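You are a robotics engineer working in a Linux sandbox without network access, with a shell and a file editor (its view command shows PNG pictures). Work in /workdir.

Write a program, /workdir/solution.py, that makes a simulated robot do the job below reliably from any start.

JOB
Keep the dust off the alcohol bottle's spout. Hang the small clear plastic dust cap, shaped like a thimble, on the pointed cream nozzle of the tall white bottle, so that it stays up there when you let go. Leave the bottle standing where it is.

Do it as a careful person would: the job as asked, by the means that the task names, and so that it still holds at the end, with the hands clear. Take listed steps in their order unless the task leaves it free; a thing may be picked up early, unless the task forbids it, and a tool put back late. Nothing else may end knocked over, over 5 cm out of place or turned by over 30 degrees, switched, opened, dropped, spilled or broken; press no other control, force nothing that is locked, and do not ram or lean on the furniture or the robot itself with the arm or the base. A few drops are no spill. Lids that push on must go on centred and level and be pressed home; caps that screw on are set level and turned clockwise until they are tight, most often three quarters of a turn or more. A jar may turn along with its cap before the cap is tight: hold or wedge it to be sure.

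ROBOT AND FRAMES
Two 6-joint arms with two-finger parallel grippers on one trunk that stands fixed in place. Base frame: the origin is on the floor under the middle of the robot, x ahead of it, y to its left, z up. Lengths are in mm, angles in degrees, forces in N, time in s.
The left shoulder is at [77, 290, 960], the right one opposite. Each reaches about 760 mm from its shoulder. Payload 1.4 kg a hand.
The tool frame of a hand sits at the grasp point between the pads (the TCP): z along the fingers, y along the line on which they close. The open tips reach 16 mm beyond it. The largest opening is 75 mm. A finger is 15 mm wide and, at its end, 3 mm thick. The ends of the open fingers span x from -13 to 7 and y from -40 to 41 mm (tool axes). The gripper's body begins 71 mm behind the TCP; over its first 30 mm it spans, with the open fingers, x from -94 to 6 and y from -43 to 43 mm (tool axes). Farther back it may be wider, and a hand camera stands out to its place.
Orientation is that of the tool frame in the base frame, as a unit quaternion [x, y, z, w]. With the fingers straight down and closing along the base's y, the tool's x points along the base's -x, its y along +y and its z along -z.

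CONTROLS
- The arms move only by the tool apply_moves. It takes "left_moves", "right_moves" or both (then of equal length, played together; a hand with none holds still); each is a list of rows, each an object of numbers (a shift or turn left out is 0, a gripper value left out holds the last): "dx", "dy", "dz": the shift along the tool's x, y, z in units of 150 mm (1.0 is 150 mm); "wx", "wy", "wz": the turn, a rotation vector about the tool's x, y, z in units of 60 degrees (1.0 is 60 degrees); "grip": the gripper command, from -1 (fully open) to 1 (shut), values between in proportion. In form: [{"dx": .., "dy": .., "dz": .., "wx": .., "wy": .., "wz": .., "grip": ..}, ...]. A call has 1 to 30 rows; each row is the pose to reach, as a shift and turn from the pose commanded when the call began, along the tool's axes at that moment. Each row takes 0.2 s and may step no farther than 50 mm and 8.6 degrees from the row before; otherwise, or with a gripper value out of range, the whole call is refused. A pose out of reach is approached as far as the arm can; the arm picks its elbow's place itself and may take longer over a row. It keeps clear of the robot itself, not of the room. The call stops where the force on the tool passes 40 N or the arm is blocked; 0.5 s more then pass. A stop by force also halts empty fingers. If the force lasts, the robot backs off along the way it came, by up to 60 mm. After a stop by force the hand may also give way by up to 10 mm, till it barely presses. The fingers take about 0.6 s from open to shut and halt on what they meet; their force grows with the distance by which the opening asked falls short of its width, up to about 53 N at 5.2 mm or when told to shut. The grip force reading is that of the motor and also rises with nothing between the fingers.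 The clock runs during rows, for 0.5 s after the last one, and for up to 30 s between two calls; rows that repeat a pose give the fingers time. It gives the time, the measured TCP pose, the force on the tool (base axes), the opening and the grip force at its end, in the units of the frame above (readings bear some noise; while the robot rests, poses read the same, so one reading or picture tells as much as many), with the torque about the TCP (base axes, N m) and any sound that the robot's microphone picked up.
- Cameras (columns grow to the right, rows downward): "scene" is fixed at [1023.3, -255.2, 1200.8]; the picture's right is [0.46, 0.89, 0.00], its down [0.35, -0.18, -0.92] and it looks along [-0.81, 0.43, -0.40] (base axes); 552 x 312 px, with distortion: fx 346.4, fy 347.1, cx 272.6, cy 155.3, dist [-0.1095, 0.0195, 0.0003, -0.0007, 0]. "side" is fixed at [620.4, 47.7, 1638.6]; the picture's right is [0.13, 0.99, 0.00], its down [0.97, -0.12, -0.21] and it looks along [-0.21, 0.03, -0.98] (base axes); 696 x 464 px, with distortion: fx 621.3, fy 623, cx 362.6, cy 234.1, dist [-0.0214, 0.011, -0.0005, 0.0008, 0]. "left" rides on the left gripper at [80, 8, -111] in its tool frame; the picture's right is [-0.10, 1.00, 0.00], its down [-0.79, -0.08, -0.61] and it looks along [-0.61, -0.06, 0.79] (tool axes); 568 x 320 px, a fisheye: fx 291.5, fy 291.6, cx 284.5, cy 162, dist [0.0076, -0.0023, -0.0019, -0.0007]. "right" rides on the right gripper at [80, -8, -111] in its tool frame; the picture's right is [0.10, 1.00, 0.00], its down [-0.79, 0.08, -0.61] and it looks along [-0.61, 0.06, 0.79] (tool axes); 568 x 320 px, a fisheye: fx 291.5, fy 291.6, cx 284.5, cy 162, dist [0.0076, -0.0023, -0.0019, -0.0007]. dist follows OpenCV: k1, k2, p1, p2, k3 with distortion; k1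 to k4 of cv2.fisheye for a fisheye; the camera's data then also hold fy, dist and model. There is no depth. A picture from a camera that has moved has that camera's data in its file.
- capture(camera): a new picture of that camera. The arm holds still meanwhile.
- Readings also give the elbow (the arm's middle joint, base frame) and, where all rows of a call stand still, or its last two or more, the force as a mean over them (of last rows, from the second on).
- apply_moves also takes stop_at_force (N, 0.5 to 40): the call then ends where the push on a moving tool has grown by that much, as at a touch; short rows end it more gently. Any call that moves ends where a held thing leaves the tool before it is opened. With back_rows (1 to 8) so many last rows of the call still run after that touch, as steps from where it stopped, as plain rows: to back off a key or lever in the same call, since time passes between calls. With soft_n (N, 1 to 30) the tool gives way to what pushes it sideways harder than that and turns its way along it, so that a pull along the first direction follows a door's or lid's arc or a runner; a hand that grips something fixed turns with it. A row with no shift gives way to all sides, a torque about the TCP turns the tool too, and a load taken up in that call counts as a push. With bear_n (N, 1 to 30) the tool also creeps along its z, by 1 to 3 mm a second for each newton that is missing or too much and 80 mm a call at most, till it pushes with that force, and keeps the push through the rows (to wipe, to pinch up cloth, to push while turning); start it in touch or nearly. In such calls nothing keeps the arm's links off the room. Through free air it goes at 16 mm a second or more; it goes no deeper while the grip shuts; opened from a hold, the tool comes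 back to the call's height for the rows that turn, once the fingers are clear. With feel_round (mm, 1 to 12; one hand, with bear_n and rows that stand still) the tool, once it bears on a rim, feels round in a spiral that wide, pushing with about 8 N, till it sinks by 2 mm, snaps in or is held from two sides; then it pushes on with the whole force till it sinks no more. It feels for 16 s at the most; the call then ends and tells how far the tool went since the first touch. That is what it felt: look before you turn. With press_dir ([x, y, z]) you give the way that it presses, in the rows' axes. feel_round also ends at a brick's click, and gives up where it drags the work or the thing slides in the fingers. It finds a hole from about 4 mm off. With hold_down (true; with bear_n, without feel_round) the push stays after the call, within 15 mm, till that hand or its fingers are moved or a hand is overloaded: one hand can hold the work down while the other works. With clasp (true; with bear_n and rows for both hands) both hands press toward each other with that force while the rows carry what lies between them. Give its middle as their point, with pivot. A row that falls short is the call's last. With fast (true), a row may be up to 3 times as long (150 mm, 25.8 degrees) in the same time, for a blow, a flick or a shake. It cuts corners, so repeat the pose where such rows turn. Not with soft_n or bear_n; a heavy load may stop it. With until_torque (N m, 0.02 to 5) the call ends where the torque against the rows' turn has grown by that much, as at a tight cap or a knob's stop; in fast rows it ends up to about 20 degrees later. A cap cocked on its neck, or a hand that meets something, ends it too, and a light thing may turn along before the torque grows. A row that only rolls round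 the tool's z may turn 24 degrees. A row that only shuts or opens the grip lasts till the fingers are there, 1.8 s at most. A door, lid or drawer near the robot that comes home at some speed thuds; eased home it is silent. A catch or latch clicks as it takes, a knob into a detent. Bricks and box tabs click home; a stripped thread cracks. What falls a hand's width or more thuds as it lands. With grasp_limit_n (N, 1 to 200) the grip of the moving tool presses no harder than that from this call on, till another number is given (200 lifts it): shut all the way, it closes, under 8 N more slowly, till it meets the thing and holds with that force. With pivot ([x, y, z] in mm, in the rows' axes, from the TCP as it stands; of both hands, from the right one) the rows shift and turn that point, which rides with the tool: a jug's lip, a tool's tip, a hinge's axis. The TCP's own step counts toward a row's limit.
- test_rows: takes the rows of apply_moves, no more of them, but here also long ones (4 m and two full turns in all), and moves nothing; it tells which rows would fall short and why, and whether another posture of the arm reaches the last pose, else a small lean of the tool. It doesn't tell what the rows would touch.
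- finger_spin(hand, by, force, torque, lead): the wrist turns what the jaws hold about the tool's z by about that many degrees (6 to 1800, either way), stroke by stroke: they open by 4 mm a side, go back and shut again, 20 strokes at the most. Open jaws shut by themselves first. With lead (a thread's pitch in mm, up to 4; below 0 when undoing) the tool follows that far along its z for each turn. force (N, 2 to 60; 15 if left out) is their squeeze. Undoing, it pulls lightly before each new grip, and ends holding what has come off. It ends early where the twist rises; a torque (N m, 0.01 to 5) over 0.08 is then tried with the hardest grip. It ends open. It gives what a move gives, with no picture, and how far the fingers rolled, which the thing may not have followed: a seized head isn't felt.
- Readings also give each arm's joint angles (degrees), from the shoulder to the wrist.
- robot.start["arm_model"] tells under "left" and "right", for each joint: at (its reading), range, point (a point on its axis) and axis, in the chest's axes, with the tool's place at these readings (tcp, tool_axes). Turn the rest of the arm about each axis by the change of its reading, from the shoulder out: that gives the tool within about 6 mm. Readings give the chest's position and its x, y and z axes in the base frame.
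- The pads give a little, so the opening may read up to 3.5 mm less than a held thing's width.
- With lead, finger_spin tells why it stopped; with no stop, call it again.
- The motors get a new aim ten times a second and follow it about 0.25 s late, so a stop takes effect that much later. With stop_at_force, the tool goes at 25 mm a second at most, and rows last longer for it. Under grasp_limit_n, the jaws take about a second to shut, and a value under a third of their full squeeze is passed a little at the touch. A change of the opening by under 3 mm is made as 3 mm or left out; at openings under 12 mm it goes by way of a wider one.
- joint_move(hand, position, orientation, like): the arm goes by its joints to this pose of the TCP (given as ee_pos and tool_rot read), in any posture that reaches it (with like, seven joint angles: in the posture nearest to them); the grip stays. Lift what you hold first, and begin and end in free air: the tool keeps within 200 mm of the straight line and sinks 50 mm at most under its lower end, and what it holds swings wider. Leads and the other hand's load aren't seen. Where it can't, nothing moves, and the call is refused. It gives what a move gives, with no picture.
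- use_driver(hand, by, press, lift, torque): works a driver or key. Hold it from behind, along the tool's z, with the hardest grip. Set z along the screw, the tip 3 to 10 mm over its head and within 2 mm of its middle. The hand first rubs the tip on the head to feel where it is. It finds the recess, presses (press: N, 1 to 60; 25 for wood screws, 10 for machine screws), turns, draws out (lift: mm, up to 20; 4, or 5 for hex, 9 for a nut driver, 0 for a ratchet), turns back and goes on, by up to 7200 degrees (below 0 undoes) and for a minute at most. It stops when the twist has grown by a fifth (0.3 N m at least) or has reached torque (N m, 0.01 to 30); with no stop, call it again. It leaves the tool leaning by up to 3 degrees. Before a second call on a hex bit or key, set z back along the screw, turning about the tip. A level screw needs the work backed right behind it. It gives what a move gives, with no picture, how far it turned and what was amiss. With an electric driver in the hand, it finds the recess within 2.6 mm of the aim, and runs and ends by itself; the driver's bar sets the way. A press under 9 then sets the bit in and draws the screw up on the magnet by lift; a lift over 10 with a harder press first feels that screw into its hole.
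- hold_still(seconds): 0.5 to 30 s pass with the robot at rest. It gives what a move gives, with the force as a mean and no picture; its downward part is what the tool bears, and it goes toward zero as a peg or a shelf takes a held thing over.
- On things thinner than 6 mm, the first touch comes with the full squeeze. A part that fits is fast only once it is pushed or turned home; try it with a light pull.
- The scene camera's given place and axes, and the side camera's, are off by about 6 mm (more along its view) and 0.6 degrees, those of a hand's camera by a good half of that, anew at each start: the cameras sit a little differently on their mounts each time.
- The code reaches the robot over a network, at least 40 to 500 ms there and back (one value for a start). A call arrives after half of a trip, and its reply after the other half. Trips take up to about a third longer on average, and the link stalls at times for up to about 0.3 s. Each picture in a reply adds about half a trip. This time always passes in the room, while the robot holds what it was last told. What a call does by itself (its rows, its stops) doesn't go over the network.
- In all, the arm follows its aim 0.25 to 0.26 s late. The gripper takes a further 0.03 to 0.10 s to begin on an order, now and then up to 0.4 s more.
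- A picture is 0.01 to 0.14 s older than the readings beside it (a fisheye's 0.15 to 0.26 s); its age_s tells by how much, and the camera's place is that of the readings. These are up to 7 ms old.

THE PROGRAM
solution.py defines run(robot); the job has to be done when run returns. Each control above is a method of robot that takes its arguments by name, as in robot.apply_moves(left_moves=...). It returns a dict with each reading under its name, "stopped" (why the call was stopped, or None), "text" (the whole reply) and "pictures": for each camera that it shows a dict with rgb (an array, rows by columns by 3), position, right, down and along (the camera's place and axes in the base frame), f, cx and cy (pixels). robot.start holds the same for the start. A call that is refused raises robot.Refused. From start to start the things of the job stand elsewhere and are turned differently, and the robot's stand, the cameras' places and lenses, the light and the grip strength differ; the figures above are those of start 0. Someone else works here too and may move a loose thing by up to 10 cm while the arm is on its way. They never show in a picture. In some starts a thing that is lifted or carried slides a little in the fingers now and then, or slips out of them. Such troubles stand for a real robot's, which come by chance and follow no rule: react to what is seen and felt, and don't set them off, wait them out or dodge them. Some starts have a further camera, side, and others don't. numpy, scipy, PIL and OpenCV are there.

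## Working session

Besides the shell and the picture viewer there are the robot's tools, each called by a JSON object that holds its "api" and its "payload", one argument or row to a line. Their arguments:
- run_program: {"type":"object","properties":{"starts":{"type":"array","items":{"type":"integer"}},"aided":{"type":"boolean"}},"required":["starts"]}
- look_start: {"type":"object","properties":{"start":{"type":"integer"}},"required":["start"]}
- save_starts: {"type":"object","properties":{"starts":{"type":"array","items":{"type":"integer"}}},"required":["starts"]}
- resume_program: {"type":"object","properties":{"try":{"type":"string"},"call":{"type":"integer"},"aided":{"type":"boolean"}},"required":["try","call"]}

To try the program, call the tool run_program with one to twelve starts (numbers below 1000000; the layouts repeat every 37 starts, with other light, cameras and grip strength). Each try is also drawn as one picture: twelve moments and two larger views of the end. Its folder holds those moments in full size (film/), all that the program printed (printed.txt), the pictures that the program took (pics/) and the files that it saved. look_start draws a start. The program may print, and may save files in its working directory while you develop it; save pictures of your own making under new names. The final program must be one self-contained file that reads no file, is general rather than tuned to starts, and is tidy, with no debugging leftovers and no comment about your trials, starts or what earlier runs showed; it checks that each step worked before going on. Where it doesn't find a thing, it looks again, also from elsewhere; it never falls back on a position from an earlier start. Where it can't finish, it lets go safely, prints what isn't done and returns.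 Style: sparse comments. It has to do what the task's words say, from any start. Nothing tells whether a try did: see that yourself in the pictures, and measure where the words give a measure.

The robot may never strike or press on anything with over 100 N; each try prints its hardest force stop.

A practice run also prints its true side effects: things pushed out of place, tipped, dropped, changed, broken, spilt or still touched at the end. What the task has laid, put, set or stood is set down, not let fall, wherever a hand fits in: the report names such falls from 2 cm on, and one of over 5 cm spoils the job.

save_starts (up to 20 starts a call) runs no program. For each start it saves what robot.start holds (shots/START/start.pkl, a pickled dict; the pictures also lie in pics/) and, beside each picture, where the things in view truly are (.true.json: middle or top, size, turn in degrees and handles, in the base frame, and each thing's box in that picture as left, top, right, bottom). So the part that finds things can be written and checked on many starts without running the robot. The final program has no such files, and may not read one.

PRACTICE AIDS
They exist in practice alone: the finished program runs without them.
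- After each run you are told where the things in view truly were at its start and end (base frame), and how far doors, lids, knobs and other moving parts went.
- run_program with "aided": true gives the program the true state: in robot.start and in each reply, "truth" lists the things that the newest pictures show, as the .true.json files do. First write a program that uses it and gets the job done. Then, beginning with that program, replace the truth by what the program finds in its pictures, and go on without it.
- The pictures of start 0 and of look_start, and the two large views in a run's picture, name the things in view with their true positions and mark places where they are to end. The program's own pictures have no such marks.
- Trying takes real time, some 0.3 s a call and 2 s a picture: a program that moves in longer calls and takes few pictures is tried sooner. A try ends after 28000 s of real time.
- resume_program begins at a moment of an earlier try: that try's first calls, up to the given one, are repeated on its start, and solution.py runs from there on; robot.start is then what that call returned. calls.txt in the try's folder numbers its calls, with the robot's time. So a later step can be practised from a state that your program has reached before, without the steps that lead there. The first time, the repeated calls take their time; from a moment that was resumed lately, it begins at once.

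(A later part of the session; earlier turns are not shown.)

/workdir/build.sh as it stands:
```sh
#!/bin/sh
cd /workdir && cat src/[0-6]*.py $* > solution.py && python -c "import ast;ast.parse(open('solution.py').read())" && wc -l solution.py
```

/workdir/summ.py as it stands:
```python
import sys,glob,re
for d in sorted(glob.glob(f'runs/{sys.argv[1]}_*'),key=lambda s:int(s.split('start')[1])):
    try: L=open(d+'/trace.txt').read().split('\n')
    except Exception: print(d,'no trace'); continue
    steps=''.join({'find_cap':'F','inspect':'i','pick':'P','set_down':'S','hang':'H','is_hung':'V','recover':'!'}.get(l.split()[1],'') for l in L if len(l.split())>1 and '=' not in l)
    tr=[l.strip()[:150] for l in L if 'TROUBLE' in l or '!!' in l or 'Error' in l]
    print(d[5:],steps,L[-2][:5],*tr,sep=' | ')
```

{"api": "run_program", "payload": {
  "starts": [345679,600011,123457,74036,148023,222010],
  "aided": true
}}

```text
start 345679: the program ran to its end; ended at 142 s after 65 calls; force stops 0; side effects: none; picture: runs/028_start345679/film.png
truly, at the start (base frame, mm): clear dust cap middle [537.0, -70.0, 761.0], turned -90.0 degrees; alcohol bottle cap middle [561.0, 116.0, 868.0], turned -15.0 degrees; stencil case middle [462.0, 200.0, 754.0], turned -90.0 degrees; plastic pry pick middle [495.0, 200.0, 753.0], turned -90.0 degrees; grey screwdriver middle [478.0, 293.0, 761.0], turned 125.0 degrees; flux syringe cap middle [479.0, 260.0, 762.0], turned 118.0 degrees; alcohol bottle middle [561.0, 116.0, 806.0], turned -15.0 degrees; earpiece speaker middle [504.0, 248.0, 754.0], turned -89.0 degrees; flux syringe middle [512.0, 278.0, 762.0], turned 118.0 degrees; phone battery middle [567.0, 220.0, 760.0], turned -91.0 degrees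; used wick piece middle [501.0, 336.0, 753.0], turned -90.0 degrees; opened phone middle [579.0, 218.0, 757.0], turned -91.0 degrees; toothbrush middle [475.0, 367.0, 758.0], turned 129.0 degrees
truly, at the end (base frame, mm): clear dust cap middle [561.0, 116.0, 879.0], turned -150.0 degrees; alcohol bottle cap middle [561.0, 116.0, 868.0], turned -15.0 degrees; toothbrush middle [475.0, 367.0, 758.0], turned 129.0 degrees; grey screwdriver middle [478.0, 293.0, 761.0], turned 125.0 degrees; flux syringe cap middle [479.0, 260.0, 762.0], turned 118.0 degrees; used wick piece middle [501.0, 336.0, 753.0], turned -90.0 degrees; soldering iron middle [421.0, 555.0, 764.0], turned 180.0 degrees; flux syringe middle [512.0, 278.0, 762.0], turned 118.0 degrees; phone main board middle [495.0, 512.0, 773.0], turned -64.0 degrees; stencil case middle [462.0, 200.0, 754.0], turned -90.0 degrees; zoom knob middle [472.0, 677.0, 997.0], turned to 0.0 degrees (shut 0.0, open 270.0); earpiece speaker middle [504.0, 248.0, 754.0], turned -89.0 degrees; crumpled tissue middle [550.0, 390.0, 760.0]; board holder middle [510.0, 523.0, 769.0], turned -64.0 degrees; steel spatula middle [558.0, 357.0, 755.0], turned 128.0 degrees; plastic pry pick middle [495.0, 200.0, 753.0], turned -90.0 degrees
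truly, parts that move: ring light thumbscrew turns from 0 (shut) to 360 (open) degrees: -0 at the start, -0 to -0 on the way, -0 at the end; zoom knob turns from 0 (shut) to 270 (open) degrees: 0 at the start, 0 to 0 on the way, 0 at the end; plate temperature dial turns from 0 (shut) to 270 (open) degrees: 0 at the start, 0 to 0 on the way, 0 at the end; holder jaw slides from -3 (shut) to 8 (open) mm: -0.1 at the start, -0.1 to -0.1 on the way, -0.1 at the end; preheating plate switch turns from 0 (shut) to 44 (open) degrees: -0 at the start, -0 to -0 on the way, -0 at the end; tweezers arm turns from 0 (shut) to 3 (open) degrees: -0 at the start, -0 to -0 on the way, -0 at the end
The cap hangs on the nozzle.

start 600011: the program ran to its end; ended at 167 s after 72 calls; force stops 0; side effects: none; picture: runs/028_start600011/film.png
truly, at the start (base frame, mm): clear dust cap middle [587.0, -120.0, 761.0], turned -90.0 degrees; alcohol bottle cap middle [656.0, 68.0, 868.0], turned 132.0 degrees; stencil case middle [512.0, 150.0, 754.0], turned -90.0 degrees; grey screwdriver middle [529.0, 243.0, 761.0], turned 125.0 degrees; plastic pry pick middle [545.0, 150.0, 753.0], turned -90.0 degrees; earpiece speaker middle [554.0, 198.0, 754.0], turned -89.0 degrees; flux syringe middle [562.0, 228.0, 762.0], turned 118.0 degrees; toothbrush middle [525.0, 317.0, 758.0], turned 129.0 degrees; used wick piece middle [551.0, 286.0, 753.0], turned -90.0 degrees; phone battery middle [617.0, 170.0, 760.0], turned -91.0 degrees; alcohol bottle middle [656.0, 68.0, 806.0], turned 132.0 degrees
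truly, at the end (base frame, mm): clear dust cap middle [657.0, 68.0, 879.0], turned -158.0 degrees; alcohol bottle cap middle [656.0, 68.0, 868.0], turned 132.0 degrees; soldering iron middle [471.0, 505.0, 764.0], turned 180.0 degrees; toothbrush middle [525.0, 317.0, 758.0], turned 129.0 degrees; grey screwdriver middle [529.0, 243.0, 761.0], turned 125.0 degrees; phone main board middle [545.0, 462.0, 773.0], turned -64.0 degrees; used wick piece middle [551.0, 286.0, 753.0], turned -90.0 degrees; board holder middle [560.0, 473.0, 769.0], turned -64.0 degrees; flux syringe cap middle [529.0, 210.0, 762.0], turned 118.0 degrees; solder wick spool middle [511.0, 555.0, 764.0], turned -90.0 degrees; holder jaw middle [572.0, 479.0, 771.0], slid to -0.1 (shut -3.0, open 8.0); soldering iron cord middle [491.0, 395.0, 687.0]; flux syringe middle [562.0, 228.0, 762.0], turned 118.0 degrees; crumpled tissue middle [600.0, 340.0, 760.0]; stencil case middle [512.0, 150.0, 754.0], turned -90.0 degrees; earpiece speaker middle [554.0, 198.0, 754.0], turned -89.0 degrees
truly, parts that move: ring light thumbscrew turns from 0 (shut) to 360 (open) degrees: -0 at the start, -0 to -0 on the way, -0 at the end; zoom knob turns from 0 (shut) to 270 (open) degrees: 0 at the start, 0 to 0 on the way, 0 at the end; microscope head slides from -20 (shut) to 20 (open) mm: -0 at the start, -0 to -0 on the way, -0 at the end; holder jaw slides from -3 (shut) to 8 (open) mm: -0.1 at the start, -0.1 to -0.1 on the way, -0.1 at the end; copper wick root turns from -60 (shut) to 60 (open) degrees: 2.2 at the start, 2.2 to 2.2 on the way, 2.2 at the end; copper wick middle turns from -60 (shut) to 60 (open) degrees: 0.2 at the start, 0.2 to 0.2 on the way, 0.2 at the end; copper wick end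 turns from -60 (shut) to 60 (open) degrees: 0 at the start, 0 to 0 on the way, 0 at the end; plate temperature dial turns from 0 (shut) to 270 (open) degrees: 0 at the start, 0 to 0 on the way, 0 at the end
The cap hangs on the nozzle.

start 123457: the program ran to its end; ended at 130 s after 64 calls; force stops 0; side effects: none; picture: runs/028_start123457/film.png
truly, at the start (base frame, mm): clear dust cap middle [537.0, -70.0, 761.0], turned -90.0 degrees; alcohol bottle cap middle [561.0, 116.0, 868.0], turned -15.0 degrees; stencil case middle [462.0, 200.0, 754.0], turned -90.0 degrees; plastic pry pick middle [495.0, 200.0, 753.0], turned -90.0 degrees; grey screwdriver middle [479.0, 293.0, 761.0], turned 125.0 degrees; flux syringe cap middle [479.0, 260.0, 762.0], turned 118.0 degrees; alcohol bottle middle [561.0, 116.0, 806.0], turned -15.0 degrees; earpiece speaker middle [504.0, 248.0, 754.0], turned -89.0 degrees; flux syringe middle [512.0, 278.0, 762.0], turned 118.0 degrees; phone battery middle [567.0, 220.0, 760.0], turned -91.0 degrees; used wick piece middle [501.0, 336.0, 753.0], turned -90.0 degrees; opened phone middle [579.0, 218.0, 757.0], turned -91.0 degrees; toothbrush middle [475.0, 367.0, 758.0], turned 129.0 degrees
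truly, at the end (base frame, mm): clear dust cap middle [561.0, 116.0, 879.0], turned -150.0 degrees; alcohol bottle cap middle [561.0, 116.0, 868.0], turned -15.0 degrees; toothbrush middle [475.0, 367.0, 758.0], turned 129.0 degrees; grey screwdriver middle [479.0, 293.0, 761.0], turned 125.0 degrees; flux syringe cap middle [479.0, 260.0, 762.0], turned 118.0 degrees; used wick piece middle [501.0, 336.0, 753.0], turned -90.0 degrees; soldering iron middle [421.0, 555.0, 764.0], turned 180.0 degrees; flux syringe middle [512.0, 278.0, 762.0], turned 118.0 degrees; phone main board middle [495.0, 512.0, 773.0], turned -64.0 degrees; stencil case middle [462.0, 200.0, 754.0], turned -90.0 degrees; earpiece speaker middle [504.0, 248.0, 754.0], turned -89.0 degrees; crumpled tissue middle [550.0, 390.0, 760.0]; board holder middle [510.0, 523.0, 769.0], turned -64.0 degrees; steel spatula middle [558.0, 357.0, 755.0], turned 128.0 degrees; plastic pry pick middle [495.0, 200.0, 753.0], turned -90.0 degrees; soldering iron cord middle [441.0, 445.0, 687.0]
truly, parts that move: plate temperature dial turns from 0 (shut) to 270 (open) degrees: 0 at the start, 0 to 0 on the way, 0 at the end; preheating plate switch turns from 0 (shut) to 44 (open) degrees: -0 at the start, -0 to -0 on the way, -0 at the end; tweezers arm turns from 0 (shut) to 3 (open) degrees: -0 at the start, -0 to -0 on the way, -0 at the end
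The cap hangs on the nozzle.

start 74036: the program ran to its end; ended at 139 s after 67 calls; force stops 0; side effects: none; picture: runs/028_start74036/film.png
truly, at the start (base frame, mm): clear dust cap middle [637.0, -70.0, 761.0], turned -90.0 degrees; alcohol bottle cap middle [673.0, 52.0, 868.0], turned 168.0 degrees; stencil case middle [562.0, 200.0, 754.0], turned -90.0 degrees; grey screwdriver middle [578.0, 293.0, 761.0], turned 125.0 degrees; plastic pry pick middle [595.0, 200.0, 753.0], turned -90.0 degrees; flux syringe cap middle [579.0, 260.0, 762.0], turned 118.0 degrees
truly, at the end (base frame, mm): clear dust cap middle [673.0, 52.0, 879.0], turned -173.0 degrees; alcohol bottle cap middle [673.0, 52.0, 868.0], turned 168.0 degrees; grey screwdriver middle [578.0, 293.0, 761.0], turned 125.0 degrees; toothbrush middle [575.0, 367.0, 758.0], turned 129.0 degrees; soldering iron middle [521.0, 555.0, 764.0], turned 180.0 degrees; flux syringe cap middle [579.0, 260.0, 762.0], turned 118.0 degrees; used wick piece middle [601.0, 336.0, 753.0], turned -90.0 degrees; stencil case middle [562.0, 200.0, 754.0], turned -90.0 degrees; zoom knob middle [572.0, 677.0, 997.0], turned to 0.0 degrees (shut 0.0, open 270.0); phone main board middle [595.0, 512.0, 773.0], turned -64.0 degrees; flux syringe middle [612.0, 278.0, 762.0], turned 118.0 degrees; earpiece speaker middle [604.0, 248.0, 754.0], turned -89.0 degrees; soldering iron cord middle [541.0, 445.0, 687.0]; board holder middle [610.0, 523.0, 769.0], turned -64.0 degrees; plastic pry pick middle [595.0, 200.0, 753.0], turned -90.0 degrees; crumpled tissue middle [650.0, 390.0, 760.0]
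truly, parts that move: ring light thumbscrew turns from 0 (shut) to 360 (open) degrees: -0 at the start, -0 to -0 on the way, -0 at the end; zoom knob turns from 0 (shut) to 270 (open) degrees: 0 at the start, 0 to 0 on the way, 0 at the end; plate temperature dial turns from 0 (shut) to 270 (open) degrees: 0 at the start, 0 to 0 on the way, 0 at the end; preheating plate switch turns from 0 (shut) to 44 (open) degrees: -0 at the start, -0 to -0 on the way, -0 at the end; tweezers arm turns from 0 (shut) to 3 (open) degrees: -0 at the start, -0 to -0 on the way, -0 at the end
The cap hangs on the nozzle.

start 148023: the program ran to its end; ended at 132 s after 59 calls; force stops 0; side effects: none; picture: runs/028_start148023/film.png
truly, at the start (base frame, mm): clear dust cap middle [587.0, -120.0, 761.0], turned -90.0 degrees; alcohol bottle cap middle [650.0, 55.0, 868.0], turned 14.0 degrees; stencil case middle [512.0, 150.0, 754.0], turned -90.0 degrees; grey screwdriver middle [528.0, 243.0, 761.0], turned 125.0 degrees; flux syringe cap middle [529.0, 210.0, 762.0], turned 118.0 degrees; plastic pry pick middle [545.0, 150.0, 753.0], turned -90.0 degrees; earpiece speaker middle [554.0, 198.0, 754.0], turned -89.0 degrees; flux syringe middle [562.0, 228.0, 762.0], turned 118.0 degrees; toothbrush middle [525.0, 317.0, 758.0], turned 129.0 degrees; used wick piece middle [551.0, 286.0, 753.0], turned -90.0 degrees
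truly, at the end (base frame, mm): clear dust cap middle [650.0, 55.0, 879.0], turned -159.0 degrees; alcohol bottle cap middle [650.0, 55.0, 868.0], turned 14.0 degrees; soldering iron middle [471.0, 505.0, 764.0], turned 180.0 degrees; toothbrush middle [525.0, 317.0, 758.0], turned 129.0 degrees; grey screwdriver middle [528.0, 243.0, 761.0], turned 125.0 degrees; phone main board middle [545.0, 462.0, 773.0], turned -64.0 degrees; used wick piece middle [551.0, 286.0, 753.0], turned -90.0 degrees; board holder middle [560.0, 473.0, 769.0], turned -64.0 degrees; flux syringe cap middle [529.0, 210.0, 762.0], turned 118.0 degrees; holder jaw middle [571.0, 479.0, 771.0], slid to -0.1 (shut -3.0, open 8.0); soldering iron cord middle [491.0, 395.0, 687.0]; flux syringe middle [562.0, 228.0, 762.0], turned 118.0 degrees; crumpled tissue middle [600.0, 340.0, 760.0]; stencil case middle [512.0, 150.0, 754.0], turned -90.0 degrees; earpiece speaker middle [554.0, 198.0, 754.0], turned -89.0 degrees; steel spatula middle [608.0, 307.0, 755.0], turned 128.0 degrees
truly, parts that move: zoom knob turns from 0 (shut) to 270 (open) degrees: 0 at the start, 0 to 0 on the way, 0 at the end; ring light thumbscrew turns from 0 (shut) to 360 (open) degrees: -0 at the start, -0 to -0 on the way, -0 at the end; microscope head slides from -20 (shut) to 20 (open) mm: -0 at the start, -0 to -0 on the way, -0 at the end; holder jaw slides from -3 (shut) to 8 (open) mm: -0.1 at the start, -0.1 to -0.1 on the way, -0.1 at the end; plate temperature dial turns from 0 (shut) to 270 (open) degrees: 0 at the start, 0 to 0 on the way, 0 at the end; preheating plate switch turns from 0 (shut) to 44 (open) degrees: -0 at the start, -0 to -0 on the way, -0 at the end; tweezers arm turns from 0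 (shut) to 3 (open) degrees: -0 at the start, -0 to -0 on the way, -0 at the end
The cap hangs on the nozzle.

start 222010: the program ran to its end; ended at 143 s after 65 calls; force stops 0; side effects: none; picture: runs/028_start222010/film.png
truly, at the start (base frame, mm): clear dust cap middle [537.0, -120.0, 761.0], turned -90.0 degrees; alcohol bottle cap middle [623.0, 30.0, 868.0], turned 174.0 degrees; stencil case middle [462.0, 150.0, 754.0], turned -90.0 degrees; grey screwdriver middle [479.0, 243.0, 761.0], turned 125.0 degrees; flux syringe cap middle [479.0, 210.0, 762.0], turned 118.0 degrees; plastic pry pick middle [495.0, 150.0, 753.0], turned -90.0 degrees; earpiece speaker middle [504.0, 198.0, 754.0], turned -89.0 degrees; flux syringe middle [512.0, 228.0, 762.0], turned 118.0 degrees; used wick piece middle [501.0, 286.0, 753.0], turned -90.0 degrees; phone battery middle [567.0, 170.0, 760.0], turned -91.0 degrees; toothbrush middle [475.0, 317.0, 758.0], turned 129.0 degrees; opened phone middle [579.0, 168.0, 757.0], turned -91.0 degrees; alcohol bottle middle [623.0, 30.0, 806.0], turned 174.0 degrees; flex cable middle [583.0, 239.0, 755.0], turned -90.0 degrees; charging board middle [577.0, 264.0, 754.0], turned -90.0 degrees; steel spatula middle [558.0, 307.0, 755.0], turned 128.0 degrees
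truly, at the end (base frame, mm): clear dust cap middle [623.0, 30.0, 879.0], turned -156.0 degrees; alcohol bottle cap middle [623.0, 30.0, 868.0], turned 174.0 degrees; soldering iron middle [421.0, 505.0, 764.0], turned 180.0 degrees; toothbrush middle [475.0, 317.0, 758.0], turned 129.0 degrees; grey screwdriver middle [479.0, 243.0, 761.0], turned 125.0 degrees; phone main board middle [495.0, 462.0, 773.0], turned -64.0 degrees; used wick piece middle [501.0, 286.0, 753.0], turned -90.0 degrees; board holder middle [510.0, 473.0, 769.0], turned -64.0 degrees; flux syringe cap middle [479.0, 210.0, 762.0], turned 118.0 degrees; holder jaw middle [522.0, 479.0, 771.0], slid to -0.1 (shut -3.0, open 8.0); copper wick end middle [500.0, 506.0, 765.0], turned to 0.0 degrees (shut -60.0, open 60.0); flux syringe middle [512.0, 228.0, 762.0], turned 118.0 degrees; crumpled tissue middle [550.0, 340.0, 760.0]; soldering iron cord middle [441.0, 395.0, 687.0]; steel spatula middle [558.0, 307.0, 755.0], turned 128.0 degrees; earpiece speaker middle [504.0, 198.0, 754.0], turned -89.0 degrees
truly, parts that move: ring light thumbscrew turns from 0 (shut) to 360 (open) degrees: -0 at the start, -0 to -0 on the way, -0 at the end; holder jaw slides from -3 (shut) to 8 (open) mm: -0.1 at the start, -0.1 to -0.1 on the way, -0.1 at the end; microscope head slides from -20 (shut) to 20 (open) mm: -0 at the start, -0 to -0 on the way, -0 at the end; copper wick end turns from -60 (shut) to 60 (open) degrees: 0 at the start, 0 to 0 on the way, 0 at the end; zoom knob turns from 0 (shut) to 270 (open) degrees: 0 at the start, 0 to 0 on the way, 0 at the end; plate temperature dial turns from 0 (shut) to 270 (open) degrees: 0 at the start, 0 to 0 on the way, 0 at the end; preheating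 plate switch turns from 0 (shut) to 44 (open) degrees: -0 at the start, -0 to -0 on the way, -0 at the end; tweezers arm turns from 0 (shut) to 3 (open) degrees: -0 at the start, -0 to -0 on the way, -0 at the end
The cap hangs on the nozzle.
```

```bash
cd /workdir && export OMP_NUM_THREADS=1 && python summ.py 028; for s in 74036 222010; do grep -v "scene\]\|caps_in\|bottle_in" runs/028_start$s/trace.txt | cut -c1-150; done
```

```text
028_start74036 | FiPSPHV |   133
028_start123457 | FiPSPHV |   125
028_start148023 | FiPSPHV |   126
028_start222010 | FiPSPHV |   136
028_start345679 | FiPSPHV |   137
028_start600011 | FiPSPHV |   160
    0  [0 right] [253.3, -98.5, 1011.3] 75.0 T cap ([637.0, -70.0, 761.0], 89, -90.0) bot [673.0, 52.0, 868.0]
    0  mount_error = [-2.9 -1.1 -4.3]
    0  [1 left] [260.9, 77.5, 1011.8] 75.0 T cap ([637.0, -70.0, 761.0], 89, -90.0) bot [673.0, 52.0, 868.0]
    0  mount_error = [-0.8  2.1 -6. ]
    0  find_cap 
    0    inspect 
   11      [4 right] [578.9, -130.1, 870.6] 48.0 T cap ([637.0, -70.0, 761.0], 89, -90.0) bot [673.0, 52.0, 868.0]
   11      cap_near = Pose([631.4 -75.9 772. ] [1.0, -0.01, 0.05] 1.55)
   11    inspect = True
   11  pick 
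   17    [7 right] [587.9, -76.2, 829.5] 48.0 T cap ([637.0, -70.0, 761.0], 89, -90.0) bot [673.0, 52.0, 868.0]
   17    cap_near = Pose([629.4 -65.6 767.9] [1.0, -0.0, 0.06] 1.38)
   24      [8 right] [603.0, -65.9, 796.4] 48.0 T cap ([637.0, -70.0, 761.0], 89, -90.0) bot [673.0, 52.0, 868.0]
   24    track = Pose([631.3 -66.7 766.3] [1.0, -0.01, 0.08] 0.97) 0.14408363601221943
   31      [9 right] [620.8, -67.4, 774.3] 48.0 T cap ([637.0, -70.0, 761.0], 89, -90.0) bot [673.0, 52.0, 868.0]
   31    track = Pose([634.1 -66.7 764.6] [1.0, -0.01, 0.06] 0.81) -0.0011562652654915247
   34      [10 right] [623.6, -65.4, 771.2] 48.0 T cap ([637.0, -70.0, 761.0], 89, -90.0) bot [673.0, 52.0, 868.0]
   34    track = Pose([636.4 -66.2 764.2] [1.0, -0.01, 0.06] 0.86) -0.015062481406736198
   38    grip 20.6 Pose([-3.3 -0.  14.2] [-0.71, 0.0, 0.71] 0.00)
   40    grip 20.6 Pose([-3.3 -0.  14.2] [-0.71, 0.0, 0.71] 0.00)
   40  [11 right] [589.3, -66.6, 820.2] 20.6 T cap ([603.0, -71.0, 810.0], 88, -90.0) bot [673.0, 52.0, 868.0]
   40  see_held = Pose([602.2 -66.5 814.2] [1.0, -0.01, 0.06] 0.72)
   40  set_down Plan(0.40 right [584.1 -90.2 780.3] h-98 t-38)
   58    let_go at [587.8 -88.2 783.5] aim [584.1 -90.2 768.3]
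   64  pick 
   76    [15 left] [551.5, -55.8, 838.8] 48.0 T cap ([591.0, -86.0, 767.0], 180, 173.0) bot [673.0, 52.0, 868.0]
   76    cap_near = Pose([583.7 -90.1 779.7] [0.04, -0.03, -1.0] 1.76)
   83      [16 left] [563.7, -75.1, 810.9] 48.0 T cap ([591.0, -86.0, 767.0], 180, 173.0) bot [673.0, 52.0, 868.0]
   83    track = Pose([583.9 -90.2 778.8] [0.03, -0.03, -1.0] 0.98) 0.05112437504228249
   87      [17 left] [578.1, -87.4, 787.6] 48.0 T cap ([591.0, -86.0, 767.0], 180, 173.0) bot [673.0, 52.0, 868.0]
   87    track = Pose([583.8 -90.8 778.1] [0.03, -0.03, -1.0] 0.90) 0.06573854415083835
   91    grip 20.4 Pose([ 3.9  0.  10.9] [0.79, -0.0, 0.61] 0.00)
   92    grip 20.4 Pose([ 3.9  0.  10.9] [0.79, -0.0, 0.61] 0.00)
   92  [18 left] [544.0, -62.0, 831.1] 20.4 T cap ([556.0, -62.0, 810.0], 179, 172.0) bot [673.0, 52.0, 868.0]
   92  see_held = Pose([549.2 -65.8 821.4] [0.02, -0.02, -1.0] 0.89)
   92  hang 
   96      [20 left] [614.4, 96.6, 944.5] 20.4 T cap ([625.0, 94.0, 925.0], 178, -175.0) bot [673.0, 52.0, 868.0]
   96    face_nozzle = view Pose([670.6  51.  875. ] [0.0, -0.01, 1.0] 0.75)
   96    see_held = Pose([621.1  94.3 935. ] [0.08, -0.03, -1.0] 0.94)
  109    [21 left] [642.9, 62.0, 941.3] 20.4 T cap ([654.0, 60.0, 922.0], 179, -174.0) bot [673.0, 52.0, 868.0]
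  109    see_held = Pose([649.1  59.2 931.2] [0.06, -0.03, -1.0] 0.93)
  109    see_nozzle = Pose([668.8  50.9 874.5] [-0.01, 0.01, 1.0] 0.73) tint -0.032 flank -0.010
  119    [22 left] [660.5, 55.4, 936.0] 20.4 T cap ([672.0, 54.0, 916.0], 179, -174.0) bot [673.0, 52.0, 868.0]
  119    see_held = Pose([666.6  52.6 926. ] [0.05, -0.02, -1.0] 0.91)
  119    see_nozzle = Pose([667.5  50.9 874.8] [-0.01, 0.02, 1.0] 0.76) tint -0.039 flank -0.009
  122    [23 left] [661.5, 55.3, 921.1] 20.4 T cap ([672.0, 54.0, 902.0], 179, -174.0) bot [673.0, 52.0, 868.0]
  122    see_held = Pose([667.6  52.2 911.5] [0.06, -0.02, -1.0] 0.86)
  122    see_nozzle = Pose([668.4  50.3 872.8] [-0.03, 0.01, 1.0] 0.80) tint -0.020 flank 0.122
  124    [24 left] [661.7, 54.2, 906.5] 20.4 T cap ([674.0, 53.0, 888.0], 178, -174.0) bot [673.0, 52.0, 868.0]
  124    see_held = Pose([668.6  52.4 897.2] [0.07, -0.03, -1.0] 0.81)
  124    see_nozzle = Pose([668.7  50.7 871.6] [0.01, -0.0, 1.0] 0.78) tint 0.064 flank -0.013
  126    [25 left] [663.3, 54.6, 898.5] 20.4 T cap ([675.0, 53.0, 880.0], 178, -174.0) bot [675.0, 52.0, 869.0]
  126    see_held = Pose([669.8  52.  889.3] [0.08, -0.03, -1.0] 0.77)
  126    see_nozzle = Pose([669.1  51.6 872. ] [0.02, -0.01, 1.0] 0.91) tint 0.069 flank -0.135
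  126    let_go at [663.3  54.6 898.5] aim [660.9  55.1 884.6]
  132  is_hung 
  133      [27 left] [611.7, 102.6, 947.7] 48.4 T cap ([673.0, 52.0, 879.0], 180, -173.0) bot [673.0, 52.0, 868.0]
  133    face_nozzle = view Pose([673.   49.7 873.8] [0.03, -0.03, 1.0] 0.74)
  133    see_nozzle = Pose([673.   49.7 873.8] [0.03, -0.03, 1.0] 0.74) tint 0.030 flank 0.140
  133  is_hung = True
    0  [0 right] [292.8, -157.3, 1010.9] 74.9 T cap ([537.0, -120.0, 761.0], 89, -90.0) bot [623.0, 30.0, 868.0]
    0  mount_error = [ 3.4  1.2 -4.3]
    0  [1 left] [261.6, 75.5, 1011.8] 74.9 T cap ([537.0, -120.0, 761.0], 89, -90.0) bot [623.0, 30.0, 868.0]
    0  mount_error = [ 1.5 -3.4  0.7]
    8  [3 right] [307.2, -128.4, 1000.0] 47.9 T cap ([537.0, -120.0, 761.0], 89, -90.0) bot [623.0, 30.0, 868.0]
    8  find_cap 
    8    inspect 
   14      [5 right] [500.5, -132.9, 892.3] 47.9 T cap ([537.0, -120.0, 761.0], 89, -90.0) bot [623.0, 30.0, 868.0]
   14      cap_near = Pose([ 528.2 -125.6  769.8] [1.0, -0.02, 0.03] 1.49)
   14    inspect = True
   14  pick 
   22    [8 right] [480.6, -125.8, 816.2] 47.9 T cap ([537.0, -120.0, 761.0], 89, -90.0) bot [623.0, 30.0, 868.0]
   22    cap_near = Pose([ 530.9 -119.8  759.5] [1.0, -0.0, 0.02] 1.34)
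   30      [9 right] [504.7, -119.7, 787.4] 47.9 T cap ([537.0, -120.0, 761.0], 89, -90.0) bot [623.0, 30.0, 868.0]
   30    track = Pose([ 532.5 -120.5  758.4] [1.0, -0.01, 0.04] 0.97) 0.13836382757469365
   38      [10 right] [522.3, -121.0, 766.0] 47.9 T cap ([537.0, -120.0, 761.0], 89, -90.0) bot [623.0, 30.0, 868.0]
   38    track = Pose([ 531.9 -121.   758.7] [1.0, -0.02, 0.01] 0.85) -0.04441583773011451
   42    grip 20.5 Pose([-1.1  0.  12. ] [-0.69, -0.0, 0.73] 0.00)
   44    grip 20.5 Pose([-1.1  0.  12. ] [-0.69, -0.0, 0.73] 0.00)
   44  [11 right] [486.8, -118.9, 816.4] 20.5 T cap ([502.0, -120.0, 811.0], 88, -90.0) bot [623.0, 30.0, 868.0]
   44  see_held = Pose([ 496.5 -119.1  809. ] [1.0, -0.0, 0.02] 0.61)
   44  set_down Plan(0.94 right [ 509.3 -166.6  777.2] h-98 t-38)
   60    let_go at [ 513.4 -163.8  784.1] aim [ 509.3 -166.6  765.2]
   65  pick 
   78    [15 left] [484.2, -125.7, 838.2] 47.9 T cap ([517.0, -159.0, 767.0], 180, -172.0) bot [623.0, 30.0, 868.0]
   78    cap_near = Pose([ 508.  -175.2  792.3] [0.04, -0.16, -0.99] 1.70)
   88      [16 left] [490.8, -156.1, 821.4] 47.9 T cap ([517.0, -159.0, 767.0], 180, -172.0) bot [623.0, 30.0, 868.0]
   88    track = Pose([ 506.1 -173.   791.3] [0.01, -0.12, -0.99] 1.04) 0.02684262157126128
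   93      [17 left] [501.0, -167.9, 798.5] 47.9 T cap ([517.0, -159.0, 767.0], 180, -172.0) bot [623.0, 30.0, 868.0]
   93    track = Pose([ 506.5 -171.2  789.4] [0.01, -0.12, -0.99] 1.00) 0.09196271006383634
   97    grip 20.5 Pose([ 3.4  0.  10.4] [0.74, -0.0, 0.68] 0.00)
   99    grip 20.5 Pose([ 3.4  0.  10.4] [0.74, -0.0, 0.68] 0.00)
   99  [18 left] [472.9, -137.6, 846.0] 20.5 T cap ([486.0, -129.0, 813.0], 179, -173.0) bot [623.0, 30.0, 868.0]
   99  see_held = Pose([ 477.5 -141.6  834.5] [0.01, -0.1, -0.99] 0.91)
   99  hang 
  104      [20 left] [561.9, 78.6, 954.7] 20.5 T cap ([570.0, 82.0, 922.0], 175, -155.0) bot [623.0, 30.0, 868.0]
  104    face_nozzle = view Pose([621.8  22.2 888.7] [-0.03, 0.09, 1.0] 0.74)
  104    see_held = Pose([566.7  76.9 939.6] [0.03, -0.02, -1.0] 0.63)
  113    [21 left] [597.4, 35.5, 962.9] 20.5 T cap ([607.0, 39.0, 929.0], 176, -155.0) bot [623.0, 30.0, 868.0]
  113    see_held = Pose([602.2  33.  946.5] [0.07, -0.03, -1.0] 0.75)
  113    see_nozzle = Pose([619.1  18.6 885.8] [-0.13, 0.15, 0.98] 0.74) tint -0.033 flank -0.002
  121    [22 left] [611.8, 23.7, 952.8] 20.5 T cap ([621.0, 29.0, 919.0], 176, -155.0) bot [623.0, 30.0, 868.0]
  121    see_held = Pose([616.9  21.9 936.8] [0.06, -0.03, -1.0] 0.75)
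  121    see_nozzle = Pose([618.9  18.3 884.2] [-0.14, 0.15, 0.98] 0.69) tint -0.055 flank -0.000
  124    [23 left] [613.7, 22.4, 939.7] 20.5 T cap ([624.0, 27.0, 906.0], 176, -155.0) bot [623.0, 30.0, 868.0]
  124    see_held = Pose([619.1  20.6 923.7] [0.07, -0.04, -1.0] 0.74)
  124    see_nozzle = Pose([620.   18.5 881.3] [-0.03, 0.1, 0.99] 0.78) tint -0.050 flank 0.062
  127    [24 left] [614.1, 21.3, 923.2] 20.5 T cap ([625.0, 27.0, 890.0], 176, -155.0) bot [623.0, 30.0, 868.0]
  127    see_held = Pose([619.6  19.6 907. ] [0.08, -0.04, -1.0] 0.65)
  127    see_nozzle = Pose([617.8  20.1 880.5] [-0.0, 0.09, 1.0] 0.80) tint 0.059 flank 0.107
  129    [25 left] [614.4, 21.2, 913.3] 20.5 T cap ([625.0, 27.0, 880.0], 176, -155.0) bot [625.0, 28.0, 869.0]
  129    see_held = Pose([619.8  19.3 897.4] [0.08, -0.04, -1.0] 0.64)
  129    see_nozzle = Pose([620.3  19.2 880.2] [0.01, 0.08, 1.0] 0.90) tint 0.042 flank 0.058
  129    let_go at [614.4  21.2 913.3] aim [612.7  21.3 900.8]
  135  is_hung 
  136      [27 left] [568.7, 76.9, 953.1] 48.2 T cap ([623.0, 30.0, 879.0], 180, -156.0) bot [623.0, 30.0, 868.0]
  136    face_nozzle = view Pose([623.2  21.1 886.5] [0.09, 0.01, 1.0] 0.77)
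  136    see_nozzle = Pose([623.2  21.1 886.5] [0.09, 0.01, 1.0] 0.77) tint 0.053 flank 0.131
  136  is_hung = True
```

```bash
cd /workdir && ./build.sh src/90_dev.py; python -c "
import random
random.seed(7)
for k in range(4): print([random.randrange(10000,999999) for _ in range(12)])"
```

```text
1146 solution.py
[349563, 168176, 424002, 692554, 60631, 85954, 871168, 571913, 108702, 393452, 621097, 70816]
[963893, 542084, 235127, 49317, 100122, 464710, 448485, 83248, 262353, 105119, 587814, 455140]
[71981, 877017, 602921, 139815, 244083, 671259, 667911, 621316, 74867, 615136, 623984, 425949]
[61998, 241821, 58845, 593705, 910169, 149643, 313677, 449499, 161262, 576950, 133514, 608646]
```

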